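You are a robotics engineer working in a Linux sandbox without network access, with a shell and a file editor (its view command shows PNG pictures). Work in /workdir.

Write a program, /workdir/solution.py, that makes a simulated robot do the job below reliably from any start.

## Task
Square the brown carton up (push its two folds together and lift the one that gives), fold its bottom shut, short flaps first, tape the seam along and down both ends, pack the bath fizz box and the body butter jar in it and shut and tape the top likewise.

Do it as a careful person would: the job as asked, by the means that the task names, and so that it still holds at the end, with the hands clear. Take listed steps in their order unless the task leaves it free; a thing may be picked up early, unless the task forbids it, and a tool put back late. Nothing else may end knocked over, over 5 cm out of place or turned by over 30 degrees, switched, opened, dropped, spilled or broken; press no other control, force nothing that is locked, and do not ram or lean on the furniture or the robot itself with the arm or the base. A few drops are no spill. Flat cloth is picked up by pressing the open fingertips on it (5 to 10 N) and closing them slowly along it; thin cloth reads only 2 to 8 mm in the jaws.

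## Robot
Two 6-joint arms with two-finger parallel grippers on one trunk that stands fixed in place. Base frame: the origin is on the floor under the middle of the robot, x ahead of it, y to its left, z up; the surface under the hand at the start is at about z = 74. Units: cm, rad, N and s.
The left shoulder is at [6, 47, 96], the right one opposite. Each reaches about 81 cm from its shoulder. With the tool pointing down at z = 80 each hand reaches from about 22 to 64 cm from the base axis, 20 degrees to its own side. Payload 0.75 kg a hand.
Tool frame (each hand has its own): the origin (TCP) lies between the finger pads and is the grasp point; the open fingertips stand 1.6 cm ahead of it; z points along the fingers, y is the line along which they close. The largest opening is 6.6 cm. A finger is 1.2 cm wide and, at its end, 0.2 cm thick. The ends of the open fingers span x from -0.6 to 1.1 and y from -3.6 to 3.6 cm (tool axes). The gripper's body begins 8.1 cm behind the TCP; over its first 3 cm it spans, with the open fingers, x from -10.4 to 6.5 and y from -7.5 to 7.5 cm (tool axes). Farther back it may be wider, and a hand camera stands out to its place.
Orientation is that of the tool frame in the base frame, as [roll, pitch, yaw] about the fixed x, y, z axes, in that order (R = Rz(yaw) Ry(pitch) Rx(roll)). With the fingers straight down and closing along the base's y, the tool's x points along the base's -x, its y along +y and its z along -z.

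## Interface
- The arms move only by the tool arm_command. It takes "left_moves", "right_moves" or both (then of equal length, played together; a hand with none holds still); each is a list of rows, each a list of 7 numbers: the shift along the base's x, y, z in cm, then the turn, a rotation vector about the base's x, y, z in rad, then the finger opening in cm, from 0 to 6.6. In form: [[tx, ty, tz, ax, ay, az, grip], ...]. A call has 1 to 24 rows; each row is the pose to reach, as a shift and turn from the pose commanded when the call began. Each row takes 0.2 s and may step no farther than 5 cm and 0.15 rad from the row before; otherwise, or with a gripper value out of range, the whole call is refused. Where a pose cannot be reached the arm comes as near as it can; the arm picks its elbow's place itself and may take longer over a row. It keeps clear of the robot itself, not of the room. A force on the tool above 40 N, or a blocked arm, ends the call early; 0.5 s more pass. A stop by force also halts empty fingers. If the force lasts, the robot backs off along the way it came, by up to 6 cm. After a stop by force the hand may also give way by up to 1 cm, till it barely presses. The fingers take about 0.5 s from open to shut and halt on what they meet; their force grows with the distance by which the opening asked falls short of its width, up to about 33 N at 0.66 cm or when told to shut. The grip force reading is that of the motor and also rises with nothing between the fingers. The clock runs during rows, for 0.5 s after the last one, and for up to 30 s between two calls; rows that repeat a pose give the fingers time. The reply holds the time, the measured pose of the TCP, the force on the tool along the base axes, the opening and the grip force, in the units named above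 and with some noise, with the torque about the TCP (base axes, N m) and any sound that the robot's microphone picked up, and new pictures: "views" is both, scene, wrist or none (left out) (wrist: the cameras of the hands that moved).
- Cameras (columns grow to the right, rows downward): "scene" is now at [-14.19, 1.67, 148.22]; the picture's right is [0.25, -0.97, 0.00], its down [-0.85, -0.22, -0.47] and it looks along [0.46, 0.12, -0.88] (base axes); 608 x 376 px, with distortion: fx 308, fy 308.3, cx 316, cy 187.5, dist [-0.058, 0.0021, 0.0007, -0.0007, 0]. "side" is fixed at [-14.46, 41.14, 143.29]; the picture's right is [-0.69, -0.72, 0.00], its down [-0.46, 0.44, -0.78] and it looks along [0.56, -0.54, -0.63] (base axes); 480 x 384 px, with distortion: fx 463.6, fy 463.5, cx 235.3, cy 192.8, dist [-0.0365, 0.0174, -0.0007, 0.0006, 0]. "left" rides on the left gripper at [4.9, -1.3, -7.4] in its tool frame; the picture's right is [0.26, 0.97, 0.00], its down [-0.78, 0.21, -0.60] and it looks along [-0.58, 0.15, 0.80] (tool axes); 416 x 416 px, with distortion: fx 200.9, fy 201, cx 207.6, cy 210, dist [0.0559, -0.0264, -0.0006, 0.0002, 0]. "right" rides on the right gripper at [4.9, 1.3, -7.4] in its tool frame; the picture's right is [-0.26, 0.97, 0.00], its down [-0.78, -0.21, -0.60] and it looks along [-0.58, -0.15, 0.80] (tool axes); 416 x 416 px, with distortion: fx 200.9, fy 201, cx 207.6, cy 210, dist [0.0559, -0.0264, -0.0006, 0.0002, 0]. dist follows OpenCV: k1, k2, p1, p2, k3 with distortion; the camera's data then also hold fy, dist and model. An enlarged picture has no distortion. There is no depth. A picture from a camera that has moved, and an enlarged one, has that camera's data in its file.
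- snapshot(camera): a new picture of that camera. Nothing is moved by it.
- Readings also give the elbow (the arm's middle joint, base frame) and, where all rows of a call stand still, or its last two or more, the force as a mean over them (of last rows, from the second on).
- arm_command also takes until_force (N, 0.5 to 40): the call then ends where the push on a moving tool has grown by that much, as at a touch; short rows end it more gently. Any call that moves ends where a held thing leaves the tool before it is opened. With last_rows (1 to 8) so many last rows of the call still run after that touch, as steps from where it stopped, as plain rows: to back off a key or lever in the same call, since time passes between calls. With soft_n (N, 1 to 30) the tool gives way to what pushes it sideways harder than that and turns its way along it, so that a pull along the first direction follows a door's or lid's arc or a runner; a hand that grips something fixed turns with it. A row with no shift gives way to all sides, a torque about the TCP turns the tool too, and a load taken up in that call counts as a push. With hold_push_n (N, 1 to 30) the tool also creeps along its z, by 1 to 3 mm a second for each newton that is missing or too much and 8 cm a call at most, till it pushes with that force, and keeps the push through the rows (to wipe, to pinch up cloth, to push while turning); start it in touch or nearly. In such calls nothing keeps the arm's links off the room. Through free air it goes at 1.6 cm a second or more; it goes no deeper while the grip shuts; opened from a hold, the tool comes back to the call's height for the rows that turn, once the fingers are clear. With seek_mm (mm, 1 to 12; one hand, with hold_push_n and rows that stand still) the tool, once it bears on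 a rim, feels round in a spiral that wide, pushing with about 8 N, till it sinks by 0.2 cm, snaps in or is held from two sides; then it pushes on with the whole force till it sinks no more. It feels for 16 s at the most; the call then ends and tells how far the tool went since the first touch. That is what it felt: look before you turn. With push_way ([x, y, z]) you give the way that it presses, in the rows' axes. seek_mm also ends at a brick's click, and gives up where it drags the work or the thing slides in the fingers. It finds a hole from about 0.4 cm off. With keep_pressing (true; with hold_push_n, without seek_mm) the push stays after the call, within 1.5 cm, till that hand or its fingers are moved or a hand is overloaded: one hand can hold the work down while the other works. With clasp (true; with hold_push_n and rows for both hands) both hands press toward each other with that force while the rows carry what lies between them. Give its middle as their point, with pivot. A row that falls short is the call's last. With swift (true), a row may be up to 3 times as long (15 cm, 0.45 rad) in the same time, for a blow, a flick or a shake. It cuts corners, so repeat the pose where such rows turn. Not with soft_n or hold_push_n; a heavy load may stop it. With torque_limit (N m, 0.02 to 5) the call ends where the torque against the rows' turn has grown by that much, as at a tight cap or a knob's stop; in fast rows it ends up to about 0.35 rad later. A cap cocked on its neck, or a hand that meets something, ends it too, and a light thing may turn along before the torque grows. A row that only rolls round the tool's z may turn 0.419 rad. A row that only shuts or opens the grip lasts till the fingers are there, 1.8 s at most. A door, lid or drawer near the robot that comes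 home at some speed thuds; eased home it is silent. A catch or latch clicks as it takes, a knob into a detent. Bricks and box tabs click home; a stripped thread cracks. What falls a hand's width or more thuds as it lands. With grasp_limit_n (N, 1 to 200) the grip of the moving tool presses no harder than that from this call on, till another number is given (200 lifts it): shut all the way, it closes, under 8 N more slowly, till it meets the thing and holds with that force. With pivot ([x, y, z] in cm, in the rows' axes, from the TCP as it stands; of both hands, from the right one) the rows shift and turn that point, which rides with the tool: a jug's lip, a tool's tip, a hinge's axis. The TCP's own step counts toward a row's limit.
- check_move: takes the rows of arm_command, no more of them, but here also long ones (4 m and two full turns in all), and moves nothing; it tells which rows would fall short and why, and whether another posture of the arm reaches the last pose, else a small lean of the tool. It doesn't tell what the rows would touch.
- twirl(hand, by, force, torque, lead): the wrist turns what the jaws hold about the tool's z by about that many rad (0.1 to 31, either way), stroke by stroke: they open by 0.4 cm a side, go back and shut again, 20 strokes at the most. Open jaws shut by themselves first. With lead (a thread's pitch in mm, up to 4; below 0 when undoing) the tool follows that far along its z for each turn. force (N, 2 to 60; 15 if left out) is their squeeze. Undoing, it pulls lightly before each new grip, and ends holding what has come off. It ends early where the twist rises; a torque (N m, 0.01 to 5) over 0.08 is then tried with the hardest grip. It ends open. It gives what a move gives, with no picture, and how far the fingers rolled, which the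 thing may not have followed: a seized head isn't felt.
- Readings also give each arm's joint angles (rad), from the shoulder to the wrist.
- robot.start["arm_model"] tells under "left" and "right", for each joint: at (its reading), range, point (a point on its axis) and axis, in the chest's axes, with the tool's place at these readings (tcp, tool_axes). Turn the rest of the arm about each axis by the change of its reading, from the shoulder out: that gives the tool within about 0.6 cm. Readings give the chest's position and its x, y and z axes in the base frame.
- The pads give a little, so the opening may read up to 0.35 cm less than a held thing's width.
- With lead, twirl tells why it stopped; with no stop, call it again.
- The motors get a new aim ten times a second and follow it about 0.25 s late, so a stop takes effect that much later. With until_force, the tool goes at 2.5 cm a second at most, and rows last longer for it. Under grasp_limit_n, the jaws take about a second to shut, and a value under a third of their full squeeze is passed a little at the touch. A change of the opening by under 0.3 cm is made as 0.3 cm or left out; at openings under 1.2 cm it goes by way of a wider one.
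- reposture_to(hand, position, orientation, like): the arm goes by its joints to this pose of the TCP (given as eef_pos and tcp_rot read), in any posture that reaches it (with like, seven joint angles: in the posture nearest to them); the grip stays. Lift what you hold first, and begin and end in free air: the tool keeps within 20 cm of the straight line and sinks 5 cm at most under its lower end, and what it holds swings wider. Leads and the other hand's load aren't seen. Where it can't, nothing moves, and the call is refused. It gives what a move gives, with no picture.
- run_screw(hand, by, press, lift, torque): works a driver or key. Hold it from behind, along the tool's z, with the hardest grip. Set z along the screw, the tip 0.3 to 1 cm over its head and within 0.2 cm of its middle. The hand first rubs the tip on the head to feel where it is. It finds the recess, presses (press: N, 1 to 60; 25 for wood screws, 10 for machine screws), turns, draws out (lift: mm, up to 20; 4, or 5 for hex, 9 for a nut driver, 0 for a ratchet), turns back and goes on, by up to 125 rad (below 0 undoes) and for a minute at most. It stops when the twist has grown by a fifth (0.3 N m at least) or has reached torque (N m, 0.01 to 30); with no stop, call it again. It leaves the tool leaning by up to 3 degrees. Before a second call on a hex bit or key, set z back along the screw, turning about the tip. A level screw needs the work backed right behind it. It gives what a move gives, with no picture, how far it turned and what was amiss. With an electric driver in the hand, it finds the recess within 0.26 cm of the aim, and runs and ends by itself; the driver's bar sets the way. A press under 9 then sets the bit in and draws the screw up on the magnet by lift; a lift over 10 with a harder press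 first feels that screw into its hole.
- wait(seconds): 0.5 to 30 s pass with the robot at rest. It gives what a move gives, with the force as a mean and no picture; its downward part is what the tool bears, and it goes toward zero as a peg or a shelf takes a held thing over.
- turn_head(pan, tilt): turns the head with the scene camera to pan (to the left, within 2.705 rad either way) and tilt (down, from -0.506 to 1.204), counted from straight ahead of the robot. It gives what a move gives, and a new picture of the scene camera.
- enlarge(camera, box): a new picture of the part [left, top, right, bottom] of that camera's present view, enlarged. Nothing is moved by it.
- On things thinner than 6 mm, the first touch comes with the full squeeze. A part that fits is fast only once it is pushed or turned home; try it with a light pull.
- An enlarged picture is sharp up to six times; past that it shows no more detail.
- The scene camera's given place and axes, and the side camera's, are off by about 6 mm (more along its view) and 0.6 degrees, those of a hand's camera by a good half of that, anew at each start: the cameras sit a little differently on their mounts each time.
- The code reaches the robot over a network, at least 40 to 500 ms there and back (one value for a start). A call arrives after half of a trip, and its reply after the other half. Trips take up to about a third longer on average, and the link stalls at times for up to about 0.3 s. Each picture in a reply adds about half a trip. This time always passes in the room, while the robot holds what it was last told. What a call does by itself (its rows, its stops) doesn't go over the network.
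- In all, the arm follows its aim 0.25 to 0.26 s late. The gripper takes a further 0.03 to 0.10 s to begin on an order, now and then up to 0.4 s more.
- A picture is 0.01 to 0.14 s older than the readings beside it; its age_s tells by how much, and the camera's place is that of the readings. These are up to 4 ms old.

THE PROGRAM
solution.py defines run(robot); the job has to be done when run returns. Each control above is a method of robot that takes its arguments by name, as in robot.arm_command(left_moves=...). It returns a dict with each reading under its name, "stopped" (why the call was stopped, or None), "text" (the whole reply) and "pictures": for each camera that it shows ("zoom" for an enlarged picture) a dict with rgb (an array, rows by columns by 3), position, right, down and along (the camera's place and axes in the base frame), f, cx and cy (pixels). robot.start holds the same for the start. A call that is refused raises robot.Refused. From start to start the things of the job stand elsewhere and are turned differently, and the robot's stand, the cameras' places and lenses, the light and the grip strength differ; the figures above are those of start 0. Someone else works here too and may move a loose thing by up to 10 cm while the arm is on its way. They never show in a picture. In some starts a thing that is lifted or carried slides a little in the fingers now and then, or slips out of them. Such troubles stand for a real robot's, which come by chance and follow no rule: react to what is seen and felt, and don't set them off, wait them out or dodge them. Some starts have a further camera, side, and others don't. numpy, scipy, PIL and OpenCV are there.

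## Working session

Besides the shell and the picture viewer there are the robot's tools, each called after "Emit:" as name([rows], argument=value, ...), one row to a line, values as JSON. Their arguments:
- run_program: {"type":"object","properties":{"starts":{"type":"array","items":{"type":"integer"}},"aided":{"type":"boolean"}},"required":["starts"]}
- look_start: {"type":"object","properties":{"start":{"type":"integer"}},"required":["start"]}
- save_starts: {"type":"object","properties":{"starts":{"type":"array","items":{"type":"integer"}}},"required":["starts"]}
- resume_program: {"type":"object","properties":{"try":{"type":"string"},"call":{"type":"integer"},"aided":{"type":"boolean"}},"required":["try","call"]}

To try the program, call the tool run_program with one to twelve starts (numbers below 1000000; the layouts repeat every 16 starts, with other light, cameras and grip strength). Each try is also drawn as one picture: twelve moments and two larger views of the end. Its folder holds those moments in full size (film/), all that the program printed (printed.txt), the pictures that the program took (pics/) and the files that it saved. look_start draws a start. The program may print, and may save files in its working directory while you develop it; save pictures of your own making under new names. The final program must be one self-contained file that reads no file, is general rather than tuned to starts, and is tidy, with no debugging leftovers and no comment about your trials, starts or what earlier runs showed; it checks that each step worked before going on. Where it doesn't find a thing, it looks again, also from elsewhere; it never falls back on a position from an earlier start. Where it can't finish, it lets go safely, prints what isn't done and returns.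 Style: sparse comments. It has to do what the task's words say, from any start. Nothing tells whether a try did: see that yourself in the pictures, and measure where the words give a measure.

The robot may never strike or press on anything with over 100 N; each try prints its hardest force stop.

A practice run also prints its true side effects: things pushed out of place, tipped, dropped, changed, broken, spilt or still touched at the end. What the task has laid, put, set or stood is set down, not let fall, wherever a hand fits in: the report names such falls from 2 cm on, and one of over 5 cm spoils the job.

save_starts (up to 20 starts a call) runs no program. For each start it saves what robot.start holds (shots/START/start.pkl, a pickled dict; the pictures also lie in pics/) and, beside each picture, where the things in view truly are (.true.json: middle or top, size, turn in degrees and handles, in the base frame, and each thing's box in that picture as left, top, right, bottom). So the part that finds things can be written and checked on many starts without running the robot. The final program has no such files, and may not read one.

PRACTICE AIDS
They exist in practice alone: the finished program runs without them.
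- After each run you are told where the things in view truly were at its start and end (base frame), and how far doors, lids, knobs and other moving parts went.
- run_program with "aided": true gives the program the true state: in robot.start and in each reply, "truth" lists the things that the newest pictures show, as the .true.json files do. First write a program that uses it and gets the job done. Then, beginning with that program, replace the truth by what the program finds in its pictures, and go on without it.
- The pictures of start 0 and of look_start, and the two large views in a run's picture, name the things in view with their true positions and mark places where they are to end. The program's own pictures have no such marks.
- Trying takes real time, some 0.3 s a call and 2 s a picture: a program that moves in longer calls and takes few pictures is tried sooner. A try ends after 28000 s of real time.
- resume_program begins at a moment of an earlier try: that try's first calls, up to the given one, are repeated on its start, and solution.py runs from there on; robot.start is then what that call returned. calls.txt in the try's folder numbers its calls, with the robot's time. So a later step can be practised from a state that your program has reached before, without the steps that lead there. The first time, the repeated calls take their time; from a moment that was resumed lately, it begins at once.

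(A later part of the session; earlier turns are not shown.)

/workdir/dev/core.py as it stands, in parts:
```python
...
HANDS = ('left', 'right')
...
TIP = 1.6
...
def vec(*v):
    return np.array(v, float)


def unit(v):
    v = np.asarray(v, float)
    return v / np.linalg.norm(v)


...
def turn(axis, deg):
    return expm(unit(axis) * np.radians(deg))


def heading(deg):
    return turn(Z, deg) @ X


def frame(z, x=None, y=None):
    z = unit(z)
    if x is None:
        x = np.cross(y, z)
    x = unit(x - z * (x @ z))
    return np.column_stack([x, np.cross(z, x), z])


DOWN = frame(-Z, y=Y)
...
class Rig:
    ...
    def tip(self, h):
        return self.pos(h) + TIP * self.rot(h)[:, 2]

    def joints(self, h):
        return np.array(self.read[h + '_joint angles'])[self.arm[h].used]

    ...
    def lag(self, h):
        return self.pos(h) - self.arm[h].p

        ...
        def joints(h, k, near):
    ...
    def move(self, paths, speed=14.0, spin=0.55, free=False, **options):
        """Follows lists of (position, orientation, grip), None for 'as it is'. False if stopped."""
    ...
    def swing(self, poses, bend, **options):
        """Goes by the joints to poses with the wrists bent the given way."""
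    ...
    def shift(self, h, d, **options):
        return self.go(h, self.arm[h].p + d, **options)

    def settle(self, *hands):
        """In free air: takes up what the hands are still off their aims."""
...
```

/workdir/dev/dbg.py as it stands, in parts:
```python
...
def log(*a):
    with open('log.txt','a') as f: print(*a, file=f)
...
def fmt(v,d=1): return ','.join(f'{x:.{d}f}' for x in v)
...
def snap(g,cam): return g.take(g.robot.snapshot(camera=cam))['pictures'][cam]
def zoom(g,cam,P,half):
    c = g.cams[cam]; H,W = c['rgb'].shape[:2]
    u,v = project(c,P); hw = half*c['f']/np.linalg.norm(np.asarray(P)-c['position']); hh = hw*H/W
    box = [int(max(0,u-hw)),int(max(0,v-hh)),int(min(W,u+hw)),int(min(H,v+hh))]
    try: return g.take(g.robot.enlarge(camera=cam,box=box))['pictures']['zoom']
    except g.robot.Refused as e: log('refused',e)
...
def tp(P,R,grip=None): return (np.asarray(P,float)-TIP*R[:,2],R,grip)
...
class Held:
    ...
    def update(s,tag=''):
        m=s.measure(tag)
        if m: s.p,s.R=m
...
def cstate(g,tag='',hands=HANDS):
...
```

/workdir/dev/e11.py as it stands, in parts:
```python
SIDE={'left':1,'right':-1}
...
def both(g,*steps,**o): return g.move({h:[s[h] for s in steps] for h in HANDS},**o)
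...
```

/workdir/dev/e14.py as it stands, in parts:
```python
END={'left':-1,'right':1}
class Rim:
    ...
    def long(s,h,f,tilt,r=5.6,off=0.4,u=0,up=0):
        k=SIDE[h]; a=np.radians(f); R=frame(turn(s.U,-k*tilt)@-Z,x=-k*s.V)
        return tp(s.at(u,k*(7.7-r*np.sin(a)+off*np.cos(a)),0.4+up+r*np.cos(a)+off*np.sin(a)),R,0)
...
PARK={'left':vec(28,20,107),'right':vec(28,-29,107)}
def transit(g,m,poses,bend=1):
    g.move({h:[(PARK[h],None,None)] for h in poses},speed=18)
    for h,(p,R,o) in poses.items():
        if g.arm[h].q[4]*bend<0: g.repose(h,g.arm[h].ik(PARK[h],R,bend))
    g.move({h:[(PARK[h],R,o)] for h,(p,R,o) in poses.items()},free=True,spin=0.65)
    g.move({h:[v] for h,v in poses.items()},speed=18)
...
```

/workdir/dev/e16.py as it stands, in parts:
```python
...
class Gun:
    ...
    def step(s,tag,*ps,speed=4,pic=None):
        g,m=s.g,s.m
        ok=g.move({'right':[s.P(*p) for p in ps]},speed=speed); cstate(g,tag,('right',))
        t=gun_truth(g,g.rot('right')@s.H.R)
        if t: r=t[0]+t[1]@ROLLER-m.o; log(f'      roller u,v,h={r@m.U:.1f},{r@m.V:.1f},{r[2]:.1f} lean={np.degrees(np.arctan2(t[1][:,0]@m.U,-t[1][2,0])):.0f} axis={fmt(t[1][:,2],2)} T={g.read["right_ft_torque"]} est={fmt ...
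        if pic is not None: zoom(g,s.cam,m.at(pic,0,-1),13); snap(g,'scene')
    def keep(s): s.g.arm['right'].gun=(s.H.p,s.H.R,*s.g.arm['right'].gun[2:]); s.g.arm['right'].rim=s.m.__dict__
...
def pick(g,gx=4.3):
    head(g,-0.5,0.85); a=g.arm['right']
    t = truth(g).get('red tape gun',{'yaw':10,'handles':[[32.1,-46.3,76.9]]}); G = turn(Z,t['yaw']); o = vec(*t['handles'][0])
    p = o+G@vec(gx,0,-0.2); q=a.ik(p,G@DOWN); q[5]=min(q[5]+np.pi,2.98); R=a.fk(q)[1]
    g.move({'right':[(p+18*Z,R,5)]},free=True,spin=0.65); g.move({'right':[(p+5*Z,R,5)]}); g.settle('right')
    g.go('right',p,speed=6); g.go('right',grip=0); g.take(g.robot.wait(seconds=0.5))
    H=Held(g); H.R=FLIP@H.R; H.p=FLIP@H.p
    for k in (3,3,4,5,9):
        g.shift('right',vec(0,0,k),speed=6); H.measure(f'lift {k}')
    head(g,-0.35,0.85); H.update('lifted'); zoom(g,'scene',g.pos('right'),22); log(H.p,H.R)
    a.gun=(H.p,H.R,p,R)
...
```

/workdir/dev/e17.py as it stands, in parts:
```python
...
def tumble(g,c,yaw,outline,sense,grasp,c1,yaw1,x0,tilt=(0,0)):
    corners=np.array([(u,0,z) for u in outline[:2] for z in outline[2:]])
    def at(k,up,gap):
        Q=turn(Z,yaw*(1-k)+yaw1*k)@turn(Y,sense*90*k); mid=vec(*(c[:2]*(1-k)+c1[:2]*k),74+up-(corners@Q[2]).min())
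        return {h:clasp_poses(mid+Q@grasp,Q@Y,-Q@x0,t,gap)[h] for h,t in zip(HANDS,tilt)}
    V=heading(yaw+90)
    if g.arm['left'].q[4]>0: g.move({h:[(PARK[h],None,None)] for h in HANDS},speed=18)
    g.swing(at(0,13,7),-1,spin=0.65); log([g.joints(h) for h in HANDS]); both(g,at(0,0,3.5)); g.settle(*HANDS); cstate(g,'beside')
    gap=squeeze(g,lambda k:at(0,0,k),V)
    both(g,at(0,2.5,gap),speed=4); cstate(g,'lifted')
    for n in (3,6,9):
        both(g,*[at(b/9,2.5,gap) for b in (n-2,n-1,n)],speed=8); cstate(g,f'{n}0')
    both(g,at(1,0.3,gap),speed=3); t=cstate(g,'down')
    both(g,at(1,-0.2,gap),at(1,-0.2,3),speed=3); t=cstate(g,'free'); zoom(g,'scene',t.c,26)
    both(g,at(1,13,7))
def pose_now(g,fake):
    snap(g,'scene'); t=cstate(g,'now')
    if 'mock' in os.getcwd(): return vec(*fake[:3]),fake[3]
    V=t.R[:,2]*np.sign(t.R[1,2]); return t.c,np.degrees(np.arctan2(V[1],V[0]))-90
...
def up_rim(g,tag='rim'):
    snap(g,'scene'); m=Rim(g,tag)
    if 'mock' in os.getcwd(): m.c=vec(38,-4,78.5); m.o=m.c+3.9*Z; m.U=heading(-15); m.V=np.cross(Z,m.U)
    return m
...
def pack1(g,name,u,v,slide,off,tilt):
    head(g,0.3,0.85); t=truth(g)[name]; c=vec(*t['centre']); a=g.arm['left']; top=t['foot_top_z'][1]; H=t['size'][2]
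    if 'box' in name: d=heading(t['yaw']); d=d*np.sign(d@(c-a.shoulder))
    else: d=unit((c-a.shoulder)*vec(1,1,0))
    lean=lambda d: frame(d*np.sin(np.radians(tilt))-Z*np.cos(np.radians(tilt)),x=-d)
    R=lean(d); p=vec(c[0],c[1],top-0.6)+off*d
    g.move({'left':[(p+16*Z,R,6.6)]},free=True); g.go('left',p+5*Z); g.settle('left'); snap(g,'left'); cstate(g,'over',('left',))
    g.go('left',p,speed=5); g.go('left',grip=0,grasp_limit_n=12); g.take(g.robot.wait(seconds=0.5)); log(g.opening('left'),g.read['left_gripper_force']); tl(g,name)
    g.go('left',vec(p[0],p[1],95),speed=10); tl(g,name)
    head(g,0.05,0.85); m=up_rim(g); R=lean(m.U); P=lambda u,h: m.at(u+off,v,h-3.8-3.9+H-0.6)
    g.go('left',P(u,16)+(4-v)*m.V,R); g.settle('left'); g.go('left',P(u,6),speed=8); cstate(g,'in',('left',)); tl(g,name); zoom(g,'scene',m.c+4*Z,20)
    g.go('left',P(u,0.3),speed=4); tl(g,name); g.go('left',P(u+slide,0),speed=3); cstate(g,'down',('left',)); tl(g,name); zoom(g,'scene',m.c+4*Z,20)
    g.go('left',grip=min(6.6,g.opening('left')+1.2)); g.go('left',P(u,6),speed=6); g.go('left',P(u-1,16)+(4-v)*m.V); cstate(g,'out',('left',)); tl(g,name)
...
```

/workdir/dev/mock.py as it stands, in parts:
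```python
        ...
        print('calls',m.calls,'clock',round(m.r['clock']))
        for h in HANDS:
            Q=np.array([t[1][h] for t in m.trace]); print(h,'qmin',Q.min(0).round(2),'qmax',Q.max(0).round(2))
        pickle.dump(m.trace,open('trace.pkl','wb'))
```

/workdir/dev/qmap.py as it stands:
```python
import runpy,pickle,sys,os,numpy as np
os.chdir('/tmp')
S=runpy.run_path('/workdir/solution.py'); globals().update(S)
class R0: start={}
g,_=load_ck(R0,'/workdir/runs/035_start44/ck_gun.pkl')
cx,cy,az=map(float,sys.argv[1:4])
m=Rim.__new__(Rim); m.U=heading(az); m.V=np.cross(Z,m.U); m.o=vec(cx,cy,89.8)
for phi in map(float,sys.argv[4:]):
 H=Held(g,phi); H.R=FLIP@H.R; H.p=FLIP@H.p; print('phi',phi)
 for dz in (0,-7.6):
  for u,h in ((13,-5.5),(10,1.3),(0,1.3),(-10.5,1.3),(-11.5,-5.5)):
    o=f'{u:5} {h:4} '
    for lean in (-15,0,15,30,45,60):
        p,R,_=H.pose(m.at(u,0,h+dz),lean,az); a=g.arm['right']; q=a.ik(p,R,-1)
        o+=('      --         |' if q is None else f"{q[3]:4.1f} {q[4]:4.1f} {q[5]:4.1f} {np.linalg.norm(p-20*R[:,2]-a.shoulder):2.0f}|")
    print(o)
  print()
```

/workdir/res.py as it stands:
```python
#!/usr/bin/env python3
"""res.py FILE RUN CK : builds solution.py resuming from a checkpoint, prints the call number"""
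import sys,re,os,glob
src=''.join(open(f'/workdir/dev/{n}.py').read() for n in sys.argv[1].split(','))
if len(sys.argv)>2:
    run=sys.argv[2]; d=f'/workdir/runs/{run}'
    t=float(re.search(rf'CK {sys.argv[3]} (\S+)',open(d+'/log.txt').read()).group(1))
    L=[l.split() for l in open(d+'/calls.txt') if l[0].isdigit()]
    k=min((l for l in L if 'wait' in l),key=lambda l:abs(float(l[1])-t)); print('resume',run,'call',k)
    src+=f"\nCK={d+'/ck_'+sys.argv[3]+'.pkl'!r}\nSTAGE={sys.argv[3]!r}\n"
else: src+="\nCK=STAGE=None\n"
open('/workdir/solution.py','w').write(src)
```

View /workdir/pics/m.png

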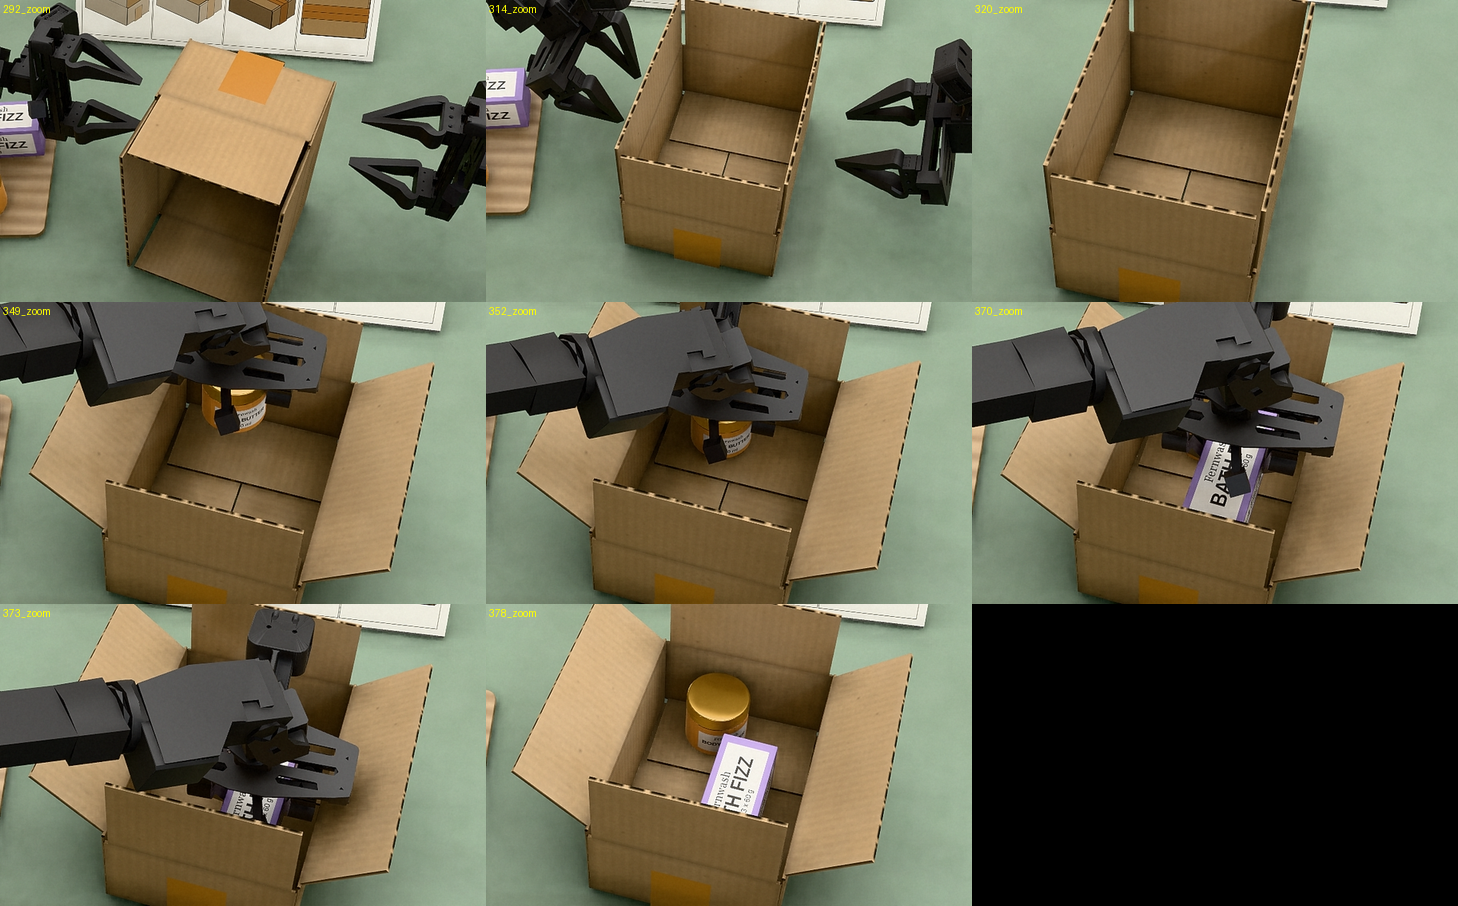

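```bash
cd /workdir && cat > dev/e18.py <<'EOF'
def roll_over(g,c,yaw,outline,angle,grasp,c1,yaw1,x0,tl_,tr_):
    corners=np.array([(u,0,z) for u in outline[:2] for z in outline[2:]])
    def at(k,up,gap,skew=0):
        A=turn(Z,yaw*(1-k)+yaw1*k); Q=A@turn(Y,angle*k); V=A@Y
        P=vec(*(c[:2]*(1-k)+c1[:2]*k),74+up-(corners@Q[2]).min())+Q@grasp; out={}
        for h,s,x,t,o in (('left',1,-Z,np.interp(k,*tl_),0),('right',-1,Q@x0,np.interp(k,*tr_),6.6)):
            t=np.radians(t); R=frame(-s*V*np.cos(t)+x*np.sin(t),x=x)
            out[h]=(P+s*V*(7.87+gap+0.6*abs(np.sin(t)))+s*skew/2*A@X-TIP*R[:,2],R,o)
        return out
    def gripped(tag):
        t=cstate(g,tag)
        if t and 'mock' not in os.getcwd(): log('     ',[fmt((g.tip(h)-t.c)@t.R) for h in HANDS],f"lag={(g.lag('left')-g.lag('right'))@t.R[:,2]:.2f}")
        return t
    V=heading(yaw+90)
    g.move({h:[(PARK[h],None,None)] for h in HANDS},speed=18)
    g.swing(at(0,13,7),1,spin=0.65); log([g.joints(h) for h in HANDS]); both(g,at(0,0,3.5)); g.settle(*HANDS); cstate(g,'beside')
    both(g,at(0,0,0.5),speed=4)
    for gap in np.arange(-0.6,-2.5,-0.4):
        both(g,at(0,0,gap),speed=2); gripped(f'gap {gap:.1f}')
        if (g.lag('left')-g.lag('right'))@V>1.1: break
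    both(g,at(0,3,gap),speed=4); gripped('lifted'); n=abs(angle)//10
    for i in range(3,n+1,3):
        both(g,*[at(b/n,3,gap) for b in (i-2,i-1,i)],speed=8); gripped(f'{i}0')
    both(g,at(1,0.2,gap),speed=3); t=gripped('down')
    both(g,at(1,0,gap),at(1,0,3),speed=3); t=cstate(g,'free'); zoom(g,'scene',t.c,26)
    both(g,at(1,15,7)); g.swing({h:(PARK[h],DOWN,6.6) for h in HANDS},1,spin=0.65)
def flip(g):
    c,yaw=pose_now(g,(32,-6,86,-9))
    roll_over(g,c,yaw,(-10.85,10.85,-11.9,4.5),-180,vec(0,0,-1.6),vec(38,-4,0),-15,Z,((0,0.1,0.85,1),(30,25,25,48)),((0,1),(-12,20)))
def fingers(m,h,u,v,hh,lead,o=6.6,tilt=25):
    """Open hand at an end: the inner (lead=1) or outer (-1) fingertip at u,v,hh"""
    e,k=END[h],SIDE[h]; inw=-e*m.U; M=turn(m.U,-k*(20 if e>0 else 12)); t=np.radians(tilt)
    R=frame(inw*np.sin(t)-M@Z*np.cos(t),x=M@(-k*m.V)); across=inw*np.cos(t)+M@Z*np.sin(t)
    return tp(m.at(u,v,hh)-lead*across*o/2,R,o)
def far_short(m,f,lead=0.8):
    a=np.radians(f); r=np.interp(f,(30,100),(5.9,4.6)); A=r*np.sin(a)-0.3*np.cos(a)+lead*np.interp(f,(0,15,45,75),(0,1,1,0)); H=r*np.cos(a)+0.3*np.sin(a)
    return fingers(m,'right',10.68-A,-3,H,1,np.interp(f,(15,60),(1,5.6)))
def near_short(m,f,r=5.9):
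    a=np.radians(f); return fingers(m,'left',-10.68+r*np.sin(a)-0.3*np.cos(a),2.5,r*np.cos(a)+0.3*np.sin(a),-1)
def last_long(m,f,u=-6.5,r=None,up=0):
    a=np.radians(f); r=r or np.interp(f,(-50,30,90),(6.2,5.6,4.3)); lean=np.interp(f,(-60,0,75),(32,20,0))
    R=turn(m.U,-lean)@frame(turn(m.V,-20)@-Z,x=m.U); y=R[:,1]*np.sign(R[:,1]@m.V)
    return tp(m.at(u,7.7-r*np.sin(a)+0.3*np.cos(a),0.4+up+r*np.cos(a)+0.3*np.sin(a))-3.3*y,R,6.6)
def fold(g):
    m=up_rim(g)
    transit(g,m,{'left':fingers(m,'left',-13,2.5,9,-1),'right':fingers(m,'right',12.7,-3,11,1,1)})
    both(g,{'left':fingers(m,'left',-13,2.5,0.3,-1),'right':fingers(m,'right',12.7,-3,5.9,1,1)}); g.settle(*HANDS); cstate(g,'ready')
    g.move({'left':[fingers(m,'left',-11,2.5,0,-1)]},speed=4)
    for fs in ((0,15,30,45),(60,75,90,100)): g.move({'right':[far_short(m,f) for f in fs]},speed=5); cstate(g,f'far {fs[-1]}')
    g.move({'left':[fingers(m,'left',-11.8,2.5,1,-1),fingers(m,'left',-11.8,2.5,5.9,-1)]},speed=8)
    for fs in ((0,15,30,45),(60,75,90)): g.move({'left':[near_short(m,f) for f in fs]},speed=5); cstate(g,f'near {fs[-1]}')
    zoom(g,'scene',m.c,22)
    for u,hh in ((-3.6,-0.9),(-2.4,-2.0),(-1.4,-3.0)): g.move({'left':[fingers(m,'left',u,2.5,hh,-1)]},speed=4); cstate(g,f'wedge {u}')
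    g.move({'right':[fingers(m,'right',7,-3,3,1,5.6),fingers(m,'right',9,-6,10,1,5.6)]},speed=8); cstate(g,'alone'); zoom(g,'scene',m.c,22)
    g.move({'right':[m.long('right',-70,40,r=11,u=3,up=6),m.long('right',-85,40,r=9.5,u=3)]}); g.settle('right')
    for fs in ((-85,-70,-55,-40,-25,-10,0),(15,30,45,60,75,90)):
        g.move({'right':[m.long('right',f,40,u=3) for f in fs]},speed=6); cstate(g,f'right {fs[-1]}')
    g.move({'left':[fingers(m,'left',-2,2.5,0,-1),fingers(m,'left',-3,4,8,-1)]},speed=8); m=up_rim(g,'out')
    g.move({'left':[last_long(m,-62,r=10,up=6)]},free=True,spin=0.65); g.move({'left':[last_long(m,-75,r=9.5)]})
    for fs in ((-75,-55,-40,-25,-10,0),(15,30,45,60,75,90)):
        g.move({'left':[last_long(m,f) for f in fs]},speed=6); cstate(g,f'left {fs[-1]}')
    g.move({'left':[last_long(m,90,up=-1.2)]},speed=3); cstate(g,'pressed'); zoom(g,'scene',m.c,22)
    g.move({'right':[m.long('right',90,40,u=3,up=3),m.long('right',60,40,u=3,up=12)]},speed=8); cstate(g,'alone')
    transit(g,m,{'right':(vec(30,-30,106),DOWN,5)})
def tape(g):
    m=up_rim(g); G=Gun(g,m); P=G.P; step=G.step; G.cam='scene'
    g.shift('right',6*Z); g.swing({'right':P(12,15,0,-20)},-1); snap(g,'scene'); G.H.update('upright')
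    g.move({'right':[P(14.5,4,-10,-12),P(14.5,-4.5,-10)]},speed=10); g.settle('right'); G.H.update('far')
    step('press',(11.5,-4.5,-10),(9.5,-4.5,-10),speed=3,pic=11)
    step('up',(9.5,-2,-10),(10.3,0.3,-10),speed=3)
    step('corner',(10.5,0.9,-10),(9.5,0.9,-8),speed=2)
    step('top',(0.5,0.8,0),pic=5)
    R=turn(m.U,-40)@frame(turn(m.V,-10)@-Z,x=m.U); S=lambda u,hh: tp(m.at(u,5.3,hh),R,0)
    g.shift('left',vec(0,0,3),speed=6); g.move({'left':[S(-5,4),S(1,3)]}); g.move({'left':[S(1,-0.8)]},speed=4); cstate(g,'steady')
    step('top',(-9,0.8,5),pic=0); step('edge',(-11,1.0,3),(-13,1.2,3),speed=3)
    step('lean',(-14,1.5,25),(-15,2,53),speed=4)
    G.H.update('leaned'); step('aimed',(-13.2,0.6,53),speed=3); G.H.update('again')
    step('in',(-13,0.6,53),(-10.6,0.2,53),speed=2)
    for h in (-2,-4): step(f'down {h}',(-10.6,h,53),speed=3,pic=-11)
    step('tip',(-11.3,-4.5,40),speed=3,pic=-11)
    step('away',(-14,-3,36),speed=3); step('up',(-15,4,35),speed=6,pic=-11)
    g.shift('left',vec(0,0,3)); g.shift('left',vec(0,8,9)); g.move({'right':[G.P(0,10,30),G.P(4,17,0,-18)]}); G.H.update('end'); zoom(g,'scene',m.c,20); G.keep()
STAGES=[('gunback',None),('flip',flip),('splay2',splay2),('packed',pack),('folded',fold),('gun',pick),('taped',tape),('gunback2',gunback)]
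EOF
./res.py core,dbg,e11,e14,e15,e16,e17,e18 041_start44 gunback && python3 dev/mock.py 12 2>&1 | tail -12;  grep -F '[array' /tmp/mock_start12/log.txt
```

```text
resume 041_start44 call ['226', '374.4', 's', 'wait']
    ~~~~~~^^^^^^^^^^^^^^^^^^^^^^^^^^^^^^^^^^^^^^^^^^^
  File "/workdir/solution.py", line 224, in move
    rows = self.plan(paths, min(speed, 20), min(spin, 0.65), free)
  File "/workdir/solution.py", line 213, in plan
    for row in self.stretch(dict(q), last, speed, spin, free):
               ~~~~~~~~~~~~^^^^^^^^^^^^^^^^^^^^^^^^^^^^^^^^^^
  File "/workdir/solution.py", line 195, in stretch
    row = {h: joints(h, todo[-1], rows[-1][h]) for h in start}
              ~~~~~~^^^^^^^^^^^^^^^^^^^^^^^^^^
  File "/workdir/solution.py", line 187, in joints
    raise Trouble(f'the {h} hand cannot reach {np.round(aim[h][0])}')
<run_path>.Trouble: the right hand cannot reach [ 50. -11.  95.]
[array([ 0.54,  0.19,  1.94,  1.3 ,  0.99, -1.96]), array([ 0.25, -0.08,  2.6 ,  1.83,  1.15,  0.59])]
```

```bash
cd /workdir && sed -i "s/fingers(m,'right',12.7,-3,11,1,1)/fingers(m,'right',12.7,-6,9.5,1,1)/; s/(20 if e>0 else 12)); t=np.radians(tilt)/(24 if e>0 else 12)); t=np.radians(tilt)/" dev/e18.py && ./res.py core,dbg,e11,e14,e15,e16,e17,e18 041_start44 gunback && python3 dev/mock.py 12 2>&1 | tail -22 | grep -v '^ *[~^]'
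```

```text
resume 041_start44 call ['226', '374.4', 's', 'wait']
calls 110 clock 173
left qmin [ 0.41 -0.39  0.81 -0.48 -0.01 -2.92] qmax [1.2  1.01 2.35 1.63 1.61 2.89]
right qmin [ 0.25 -0.47  0.74 -0.01  0.42 -3.01] qmax [0.81 0.92 2.61 2.36 1.66 2.54]
Traceback (most recent call last):
  File "/workdir/dev/mock.py", line 37, in <module>
    try: runpy.run_path('/workdir/solution.py')['run'](m)
  File "/workdir/solution.py", line 502, in run
    f(g); snap(g,'scene'); cstate(g,name); save_ck(g,name)
  File "/workdir/solution.py", line 808, in fold
    g.move({'left':[last_long(m,-62,r=10,up=6)]},free=True,spin=0.65); g.move({'left':[last_long(m,-75,r=9.5)]})
  File "/workdir/solution.py", line 224, in move
    rows = self.plan(paths, min(speed, 20), min(spin, 0.65), free)
  File "/workdir/solution.py", line 213, in plan
    for row in self.stretch(dict(q), last, speed, spin, free):
  File "/workdir/solution.py", line 202, in stretch
    raise Trouble('a wrist would have to flip over')
<run_path>.Trouble: a wrist would have to flip over
```

```bash
cd /workdir && python3 - <<'EOF'
s=open('dev/e18.py').read()
s=s.replace("g.swing(at(0,13,7),1,spin","g.swing(at(0,13,7),-1,spin").replace("4.5),-180,","4.5),180,")
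s=s.replace("R=turn(m.U,-lean)@frame(turn(m.V,-20)@-Z,x=m.U)","R=turn(m.U,-lean)@frame(turn(m.V,-np.interp(f,(0,80),(0,30)))@-Z,x=-m.U)")
s=s.replace("R=turn(m.U,-40)@frame(turn(m.V,-10)@-Z,x=m.U)","R=turn(m.U,-40)@frame(turn(m.V,5)@-Z,x=-m.U)")
s=s.replace("step('top',(0.5,0.8,0),pic=5)","step('top',(2,0.8,0),pic=5)")
s=s.replace("g.move({'left':[S(-5,4),S(1,3)]})","g.move({'left':[tp(m.at(-6,3,4),frame(turn(m.V,-10)@-Z,x=-m.U),0),S(-5,4),S(1,3)]})")
open('dev/e18.py','w').write(s)
s=open('dev/mock.py').read()
s=s.replace("        pickle.dump(m.trace","""        for h in HANDS:
            c=sorted({(t[0],round(abs(t[1][h][4]),1)) for t in m.trace if abs(t[1][h][4])<0.27}); c and print(h,'near singular',dict(c[::-1]))
        pickle.dump(m.trace""")
open('dev/mock.py','w').write(s)
EOF
./res.py core,dbg,e11,e14,e15,e16,e17,e18 041_start44 gunback && python3 dev/mock.py 12 2>&1 | tail -22 | grep -v '^ *[~^]'
```

```text
resume 041_start44 call ['226', '374.4', 's', 'wait']
    try: runpy.run_path('/workdir/solution.py')['run'](m)
  File "/workdir/solution.py", line 502, in run
    f(g); snap(g,'scene'); cstate(g,name); save_ck(g,name)
  File "/workdir/solution.py", line 778, in flip
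    roll_over(g,c,yaw,(-10.85,10.85,-11.9,4.5),180,vec(0,0,-1.6),vec(38,-4,0),-15,Z,((0,0.1,0.85,1),(30,25,25,48)),((0,1),(-12,20)))
  File "/workdir/solution.py", line 765, in roll_over
    g.swing(at(0,13,7),-1,spin=0.65); log([g.joints(h) for h in HANDS]); both(g,at(0,0,3.5)); g.settle(*HANDS); cstate(g,'beside')
  File "/workdir/solution.py", line 458, in both
    def both(g,*steps,**o): return g.move({h:[s[h] for s in steps] for h in HANDS},**o)
  File "/workdir/solution.py", line 224, in move
    rows = self.plan(paths, min(speed, 20), min(spin, 0.65), free)
  File "/workdir/solution.py", line 213, in plan
    for row in self.stretch(dict(q), last, speed, spin, free):
  File "/workdir/solution.py", line 202, in stretch
    raise Trouble('a wrist would have to flip over')
<run_path>.Trouble: a wrist would have to flip over
```

```bash
cd /workdir && sed -i "s/vec(38,-4,0),-15,Z,((0,0.1/vec(38,-4,0),-15,turn(Y,17)@Z,((0,0.1/" dev/e18.py && ./res.py core,dbg,e11,e14,e15,e16,e17,e18 041_start44 gunback && python3 dev/mock.py 12 2>&1 | tail -22 | grep -v '^ *[~^]'
```

```text
resume 041_start44 call ['226', '374.4', 's', 'wait']
right qmin [ 0.04 -0.58  0.74 -2.71 -1.43 -2.76] qmax [1.07 0.92 2.57 1.35 1.66 2.99]
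left near singular {51: np.float64(0.1), 49: np.float64(0.0), 48: np.float64(0.0), 46: np.float64(0.2), 45: np.float64(0.2)}
Traceback (most recent call last):
  File "/workdir/dev/mock.py", line 37, in <module>
    try: runpy.run_path('/workdir/solution.py')['run'](m)
  File "/workdir/solution.py", line 502, in run
    f(g); snap(g,'scene'); cstate(g,name); save_ck(g,name)
  File "/workdir/solution.py", line 825, in tape
    step('lean',(-14,1.5,25),(-15,2,53),speed=4)
  File "/workdir/solution.py", line 635, in step
    ok=g.move({'right':[s.P(*p) for p in ps]},speed=speed); cstate(g,tag,('right',))
  File "/workdir/solution.py", line 224, in move
    rows = self.plan(paths, min(speed, 20), min(spin, 0.65), free)
  File "/workdir/solution.py", line 213, in plan
    for row in self.stretch(dict(q), last, speed, spin, free):
  File "/workdir/solution.py", line 202, in stretch
    raise Trouble('a wrist would have to flip over')
<run_path>.Trouble: a wrist would have to flip over
```

```bash
cd /workdir && sed -i "s/H=Held(g); H.R=FLIP@H.R/H=Held(g,16); H.R=FLIP@H.R/" dev/e16.py && ./res.py core,dbg,e11,e14,e15,e16,e17,e18 041_start44 gunback && python3 dev/mock.py 12 2>&1 | tail -22 | grep -v '^ *[~^]' | tail -5; sed -i 's/for dz in (0,-7.6)/for dz in (-7.4,)/; s/(-15,0,15,30,45,60)/(-10,0,20,40,53)/' dev/qmap.py; python3 dev/qmap.py 38 -4 -15 0 16 45; python3 dev/qmap.py 38 -4 -5 0 16 45
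```

```text
resume 041_start44 call ['226', '374.4', 's', 'wait']
calls 199 clock 308
left qmin [ 0.41 -0.39  0.81 -2.37 -1.17 -1.37] qmax [1.25 1.01 2.35 0.86 1.61 2.89]
right qmin [ 0.04 -0.58  0.74 -1.86 -1.43 -2.76] qmax [1.71 0.92 2.57 1.35 1.66 2.99]
left near singular {51: np.float64(0.1), 49: np.float64(0.0), 48: np.float64(0.0), 46: np.float64(0.2), 45: np.float64(0.2)}
right near singular {182: np.float64(0.2)}
phi 0.0
   13 -5.5 -1.1 -1.1  1.0 50|-1.1 -1.1  0.8 47|-0.9 -1.1  0.2 42|-0.7 -1.1 -0.3 38|-0.6 -1.2 -0.6 36|
   10  1.3 -1.2 -1.0  1.1 48|-1.1 -1.0  0.8 45|-1.0 -0.9  0.3 41|-0.7 -1.0 -0.2 36|-0.6 -1.0 -0.6 34|
    0  1.3 -0.9 -1.0  0.8 41|-0.9 -0.9  0.6 39|-0.7 -0.9  0.1 35|-0.4 -0.9 -0.4 32|-0.3 -1.0 -0.8 31|
-10.5  1.3 -0.6 -0.9  0.6 35|-0.5 -0.9  0.4 33|-0.3 -0.8 -0.2 31| 0.0 -0.9 -0.7 30| 0.2 -1.0 -1.0 30|
-11.5 -5.5 -0.5 -1.1  0.4 34|-0.4 -1.1  0.2 32|-0.2 -1.1 -0.3 31| 0.1 -1.1 -0.7 30| 0.2 -1.2 -1.0 31|

phi 16.0
   13 -5.5 -1.6 -0.9  1.4 51|-1.5 -0.8  1.1 48|-1.1 -0.7  0.4 42|-0.6 -0.7 -0.4 37|-0.3 -0.9 -0.8 34|
   10  1.3 -1.6 -0.9  1.5 50|-1.6 -0.8  1.3 47|-1.2 -0.6  0.6 41|-0.6 -0.5 -0.3 36|-0.2 -0.7 -0.8 34|
    0  1.3 -1.4 -0.7  1.3 43|-1.3 -0.6  1.1 41|-0.8 -0.4  0.3 36|-0.0 -0.5 -0.7 33| 0.3 -0.7 -1.1 32|
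-10.5  1.3 -1.1 -0.6  1.1 37|-0.9 -0.5  0.8 36|-0.1 -0.4 -0.3 34| 0.6 -0.6 -1.1 33| 0.7 -0.8 -1.4 33|
-11.5 -5.5 -0.9 -0.7  0.7 35|-0.6 -0.6  0.4 34| 0.0 -0.6 -0.4 32| 0.5 -0.8 -1.0 32| 0.6 -1.0 -1.2 32|

phi 45.0
   13 -5.5 -2.4 -1.1  2.2 57|-2.4 -0.9  2.0 54|-2.6 -0.4  2.0 46| 1.4 -0.2 -2.1 40| 1.0 -0.5 -1.8 37|
   10  1.3 -2.4 -1.2  2.3 57|-2.5 -1.0  2.2 54|-2.8 -0.5  2.3 47| 2.1 -0.3 -2.9 41| 1.4 -0.5 -2.2 38|
    0  1.3 -2.4 -1.0  2.3 51|-2.6 -0.8  2.3 48|      --         | 2.0 -0.5 -2.5 40| 1.6 -0.7 -2.2 38|
-10.5  1.3 -2.5 -0.8  2.4 46|-2.7 -0.6  2.6 44| 2.7 -0.5 -3.0 42| 2.0 -0.7 -2.4 41| 1.7 -1.0 -2.3 41|
-11.5 -5.5 -2.3 -0.6  2.2 43|-2.6 -0.4  2.4 41| 2.3 -0.4 -2.6 39| 1.7 -0.7 -2.1 39| 1.6 -0.9 -2.0 40|

phi 0.0
   13 -5.5 -1.3 -1.1  1.2 54|-1.3 -1.1  0.9 52|-1.1 -1.1  0.4 46|-1.0 -1.2 -0.1 41|-0.9 -1.2 -0.5 38|
   10  1.3 -1.3 -1.1  1.3 52|-1.3 -1.1  1.0 49|-1.2 -1.1  0.5 44|-1.0 -1.1 -0.0 39|-0.9 -1.1 -0.4 36|
    0  1.3 -1.2 -1.1  1.0 44|-1.1 -1.0  0.8 41|-1.0 -1.0  0.3 37|-0.7 -1.0 -0.3 32|-0.6 -1.1 -0.6 30|
-10.5  1.3 -0.9 -1.0  0.8 36|-0.9 -1.0  0.6 34|-0.6 -0.9  0.1 30|-0.4 -1.0 -0.5 28|-0.2 -1.1 -0.8 26|
-11.5 -5.5 -0.8 -1.2  0.6 35|-0.7 -1.1  0.4 33|-0.5 -1.1 -0.1 29|-0.3 -1.2 -0.6 27|-0.1 -1.3 -0.9 27|

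phi 16.0
   13 -5.5 -1.7 -1.1  1.5 56|-1.6 -1.0  1.2 52|-1.3 -0.8  0.6 45|-0.9 -0.8 -0.1 39|-0.6 -0.9 -0.6 35|
   10  1.3 -1.8 -1.1  1.6 54|-1.7 -0.9  1.4 51|-1.4 -0.8  0.8 44|-1.0 -0.7  0.0 37|-0.6 -0.7 -0.5 34|
    0  1.3 -1.6 -0.9  1.4 46|-1.5 -0.8  1.2 43|-1.2 -0.6  0.6 37|-0.6 -0.6 -0.3 32|-0.2 -0.7 -0.8 29|
-10.5  1.3 -1.4 -0.8  1.2 39|-1.3 -0.7  1.0 36|-0.8 -0.5  0.3 32| 0.1 -0.6 -0.8 29| 0.3 -0.8 -1.2 27|
-11.5 -5.5 -1.2 -0.8  0.9 37|-1.0 -0.8  0.6 34|-0.5 -0.7 -0.1 30| 0.1 -0.8 -0.8 27| 0.3 -1.0 -1.1 27|

phi 45.0
   13 -5.5       --         |-2.4 -1.1  2.0 57|-2.4 -0.5  1.7 48|-0.3 -0.1 -0.6 40| 0.5 -0.4 -1.4 36|
   10  1.3       --         |-2.5 -1.2  2.1 57|-2.6 -0.6  1.9 49| 2.9 -0.1  2.6 41| 1.0 -0.3 -1.9 36|
    0  1.3 -2.4 -1.1  2.1 54|-2.5 -0.9  2.1 50|-2.8 -0.5  2.2 43| 2.0 -0.3 -2.7 37| 1.3 -0.5 -2.1 34|
-10.5  1.3 -2.4 -0.9  2.2 47|-2.5 -0.7  2.2 44|      --         | 1.9 -0.5 -2.4 36| 1.6 -0.8 -2.2 35|
-11.5 -5.5 -2.2 -0.8  2.0 44|-2.3 -0.6  2.0 41|      --         | 1.5 -0.5 -2.0 34| 1.4 -0.8 -1.9 34|
```

```bash
cd /workdir && python3 - <<'EOF'
s=open('dev/e17.py').read()
s=s.replace("else: d=unit((c-a.shoulder)*vec(1,1,0))","else: d=turn(Z,60)@unit((c-a.shoulder)*vec(1,1,0))")
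open('dev/e17.py','w').write(s)
EOF
./res.py core,dbg,e11,e14,e15,e16,e17,e18 041_start44 gunback && python3 dev/mock.py 12 2>&1 | tail -22 | grep -v '^ *[~^]' | tail -5
```

```text
resume 041_start44 call ['226', '374.4', 's', 'wait']
calls 199 clock 306
left qmin [ 0.41 -0.39  0.81 -2.37 -1.17 -1.37] qmax [1.25 1.01 2.11 0.86 1.61 2.89]
right qmin [ 0.04 -0.58  0.74 -1.86 -1.43 -2.76] qmax [1.71 0.92 2.57 1.35 1.66 2.99]
right near singular {182: np.float64(0.2)}
```

Emit:
resume_program(try="041_start44", call=226, aided=true)

```text
start 44: the program crashed; ended at 595 s after 142 calls; force stops 0; side effects: order carton back top is still touched; order carton front top is still touched; order gun is still touched; picture: runs/045_start44/film.png
truly, at the start (base frame, cm): brown carton middle [34.7, -1.9, 74.2], turned -87.0 degrees; bath fizz box middle [46.5, 24.7, 77.4], turned -86.0 degrees; brown carton inside top [31.0, -2.1, 81.8], turned -87.0 degrees; body butter jar middle [37.4, 24.5, 77.6], turned -89.0 degrees; brown carton left wall middle [34.6, 1.1, 74.8], turned to 2.0 degrees (shut 90.0, open 0.0); order board middle [41.7, 24.6, 74.4], turned -89.0 degrees; brown carton left top flap middle [42.3, 1.5, 74.8], turned to 0.0 degrees (shut 90.0, open 0.0); brown carton left bottom flap middle [26.9, 0.6, 74.8], turned to 0.0 degrees (shut 90.0, open 0.0); brown carton front top flap middle [42.9, -1.5, 74.2], turned to 0.0 degrees (shut 90.0, open 0.0); brown carton front bottom flap middle [26.6, -2.4, 74.2], turned to 0.0 degrees (shut 90.0, open 0.0); brown carton back wall middle [35.6, -16.9, 75.1], turned to 178.0 degrees (shut 90.0, open 0.0); brown carton back top flap middle [43.7, -16.5, 75.1], turned to 0.0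 degrees (shut 90.0, open 0.0); brown carton back bottom flap middle [27.4, -17.4, 75.1], turned to 0.0 degrees (shut 90.0, open 0.0); brown carton right wall middle [35.7, -19.9, 74.4], turned to 2.0 degrees (shut 90.0, open 0.0); brown carton right top flap middle [43.5, -19.5, 74.4], turned to -0.0 degrees (shut 90.0, open 0.0); brown carton right bottom flap middle [28.0, -20.3, 74.4], turned to -0.0 degrees (shut 90.0, open 0.0)
truly, at the end (base frame, cm): brown carton middle [41.3, 4.5, 78.5], turned -23.0 degrees; bath fizz box middle [35.7, -3.6, 77.2], turned -23.0 degrees; brown carton left top flap middle [32.2, 0.1, 82.4], turned to 90.0 degrees (shut 90.0, open 0.0); brown carton left wall middle [28.7, 1.5, 78.5], turned to 88.3 degrees (shut 90.0, open 0.0); red tape gun middle [57.7, -43.7, 115.2], turned 68.0 degrees; brown carton front top flap middle [39.8, 1.0, 82.8], turned to 90.3 degrees (shut 90.0, open 0.0); brown carton back top flap middle [37.2, -6.3, 83.0], turned to 86.9 degrees (shut 90.0, open 0.0); brown carton left bottom flap middle [32.2, 0.1, 74.5], turned to 89.7 degrees (shut 90.0, open 0.0); brown carton back wall middle [35.7, -9.8, 78.5], turned to 91.7 degrees (shut 90.0, open 0.0); brown carton front bottom flap middle [39.8, 1.0, 74.2], turned to 90.0 degrees (shut 90.0, open 0.0); brown carton back bottom flap middle [37.2, -6.3, 74.2], turned to 90.0 degrees (shut 90.0, open 0.0); brown carton right top flap middle [44.8, -5.4, 82.4], turned to 90.0 degrees (shut 90.0, open 0.0); brown carton right bottom flap middle [44.8, -5.4, 74.5], turned to 89.7 degrees (shut 90.0, open 0.0); brown carton right wall middle [48.4, -6.8, 78.5], turned to 88.3 degrees (shut 90.0, open 0.0); order board middle [41.7, 24.6, 74.4], turned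 -89.0 degrees; carton leaflet middle [73.2, -5.2, 87.3], turned -96.0 degrees
truly, parts that move: brown carton left wall turns from 90 (shut) to 0 (open) degrees: 2 at the start, 2 to 88.3 on the way, 88.3 at the end; brown carton left top flap turns from 90 (shut) to 0 (open) degrees: 0 at the start, 0 to 104.2 on the way, 90 at the end; brown carton left bottom flap turns from 90 (shut) to 0 (open) degrees: 0 at the start, 0 to 90 on the way, 89.7 at the end; brown carton front top flap turns from 90 (shut) to 0 (open) degrees: 0 at the start, -100.7 to 90.3 on the way, 90.3 at the end; brown carton front bottom flap turns from 90 (shut) to 0 (open) degrees: 0 at the start, 0 to 90.3 on the way, 90 at the end; brown carton back wall turns from 90 (shut) to 0 (open) degrees: 178 at the start, 91.7 to 178 on the way, 91.7 at the end; brown carton back top flap turns from 90 (shut) to 0 (open) degrees: 0 at the start, -96 to 86.9 on the way, 86.9 at the end; brown carton back bottom flap turns from 90 (shut) to 0 (open) degrees: 0 at the start, 0 to 90.2 on the way, 90 at the end
Traceback (most recent call last):
  File "solution.py", line 502, in run
    f(g); snap(g,'scene'); cstate(g,name); save_ck(g,name)
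    ~^^^
  File "solution.py", line 816, in tape
    g.shift('right',6*Z); g.swing({'right':P(12,15,0,-20)},-1); snap(g,'scene'); G.H.update('upright')
                          ~~~~~~~^^^^^^^^^^^^^^^^^^^^^^^^^^^^^
  File "solution.py", line 268, in swing
    self.repose(h, q)
    ~~~~~~~~~~~^^^^^^
  File "solution.py", line 169, in repose
    self.take(self.robot.reposture_to(hand=h, position=p.tolist(), like=like.tolist(),
              ~~~~~~~~~~~~~~~~~~~~~~~^^^^^^^^^^^^^^^^^^^^^^^^^^^^^^^^^^^^^^^^^^^^^^^^^
Refused: it found no way there; nothing moved
```

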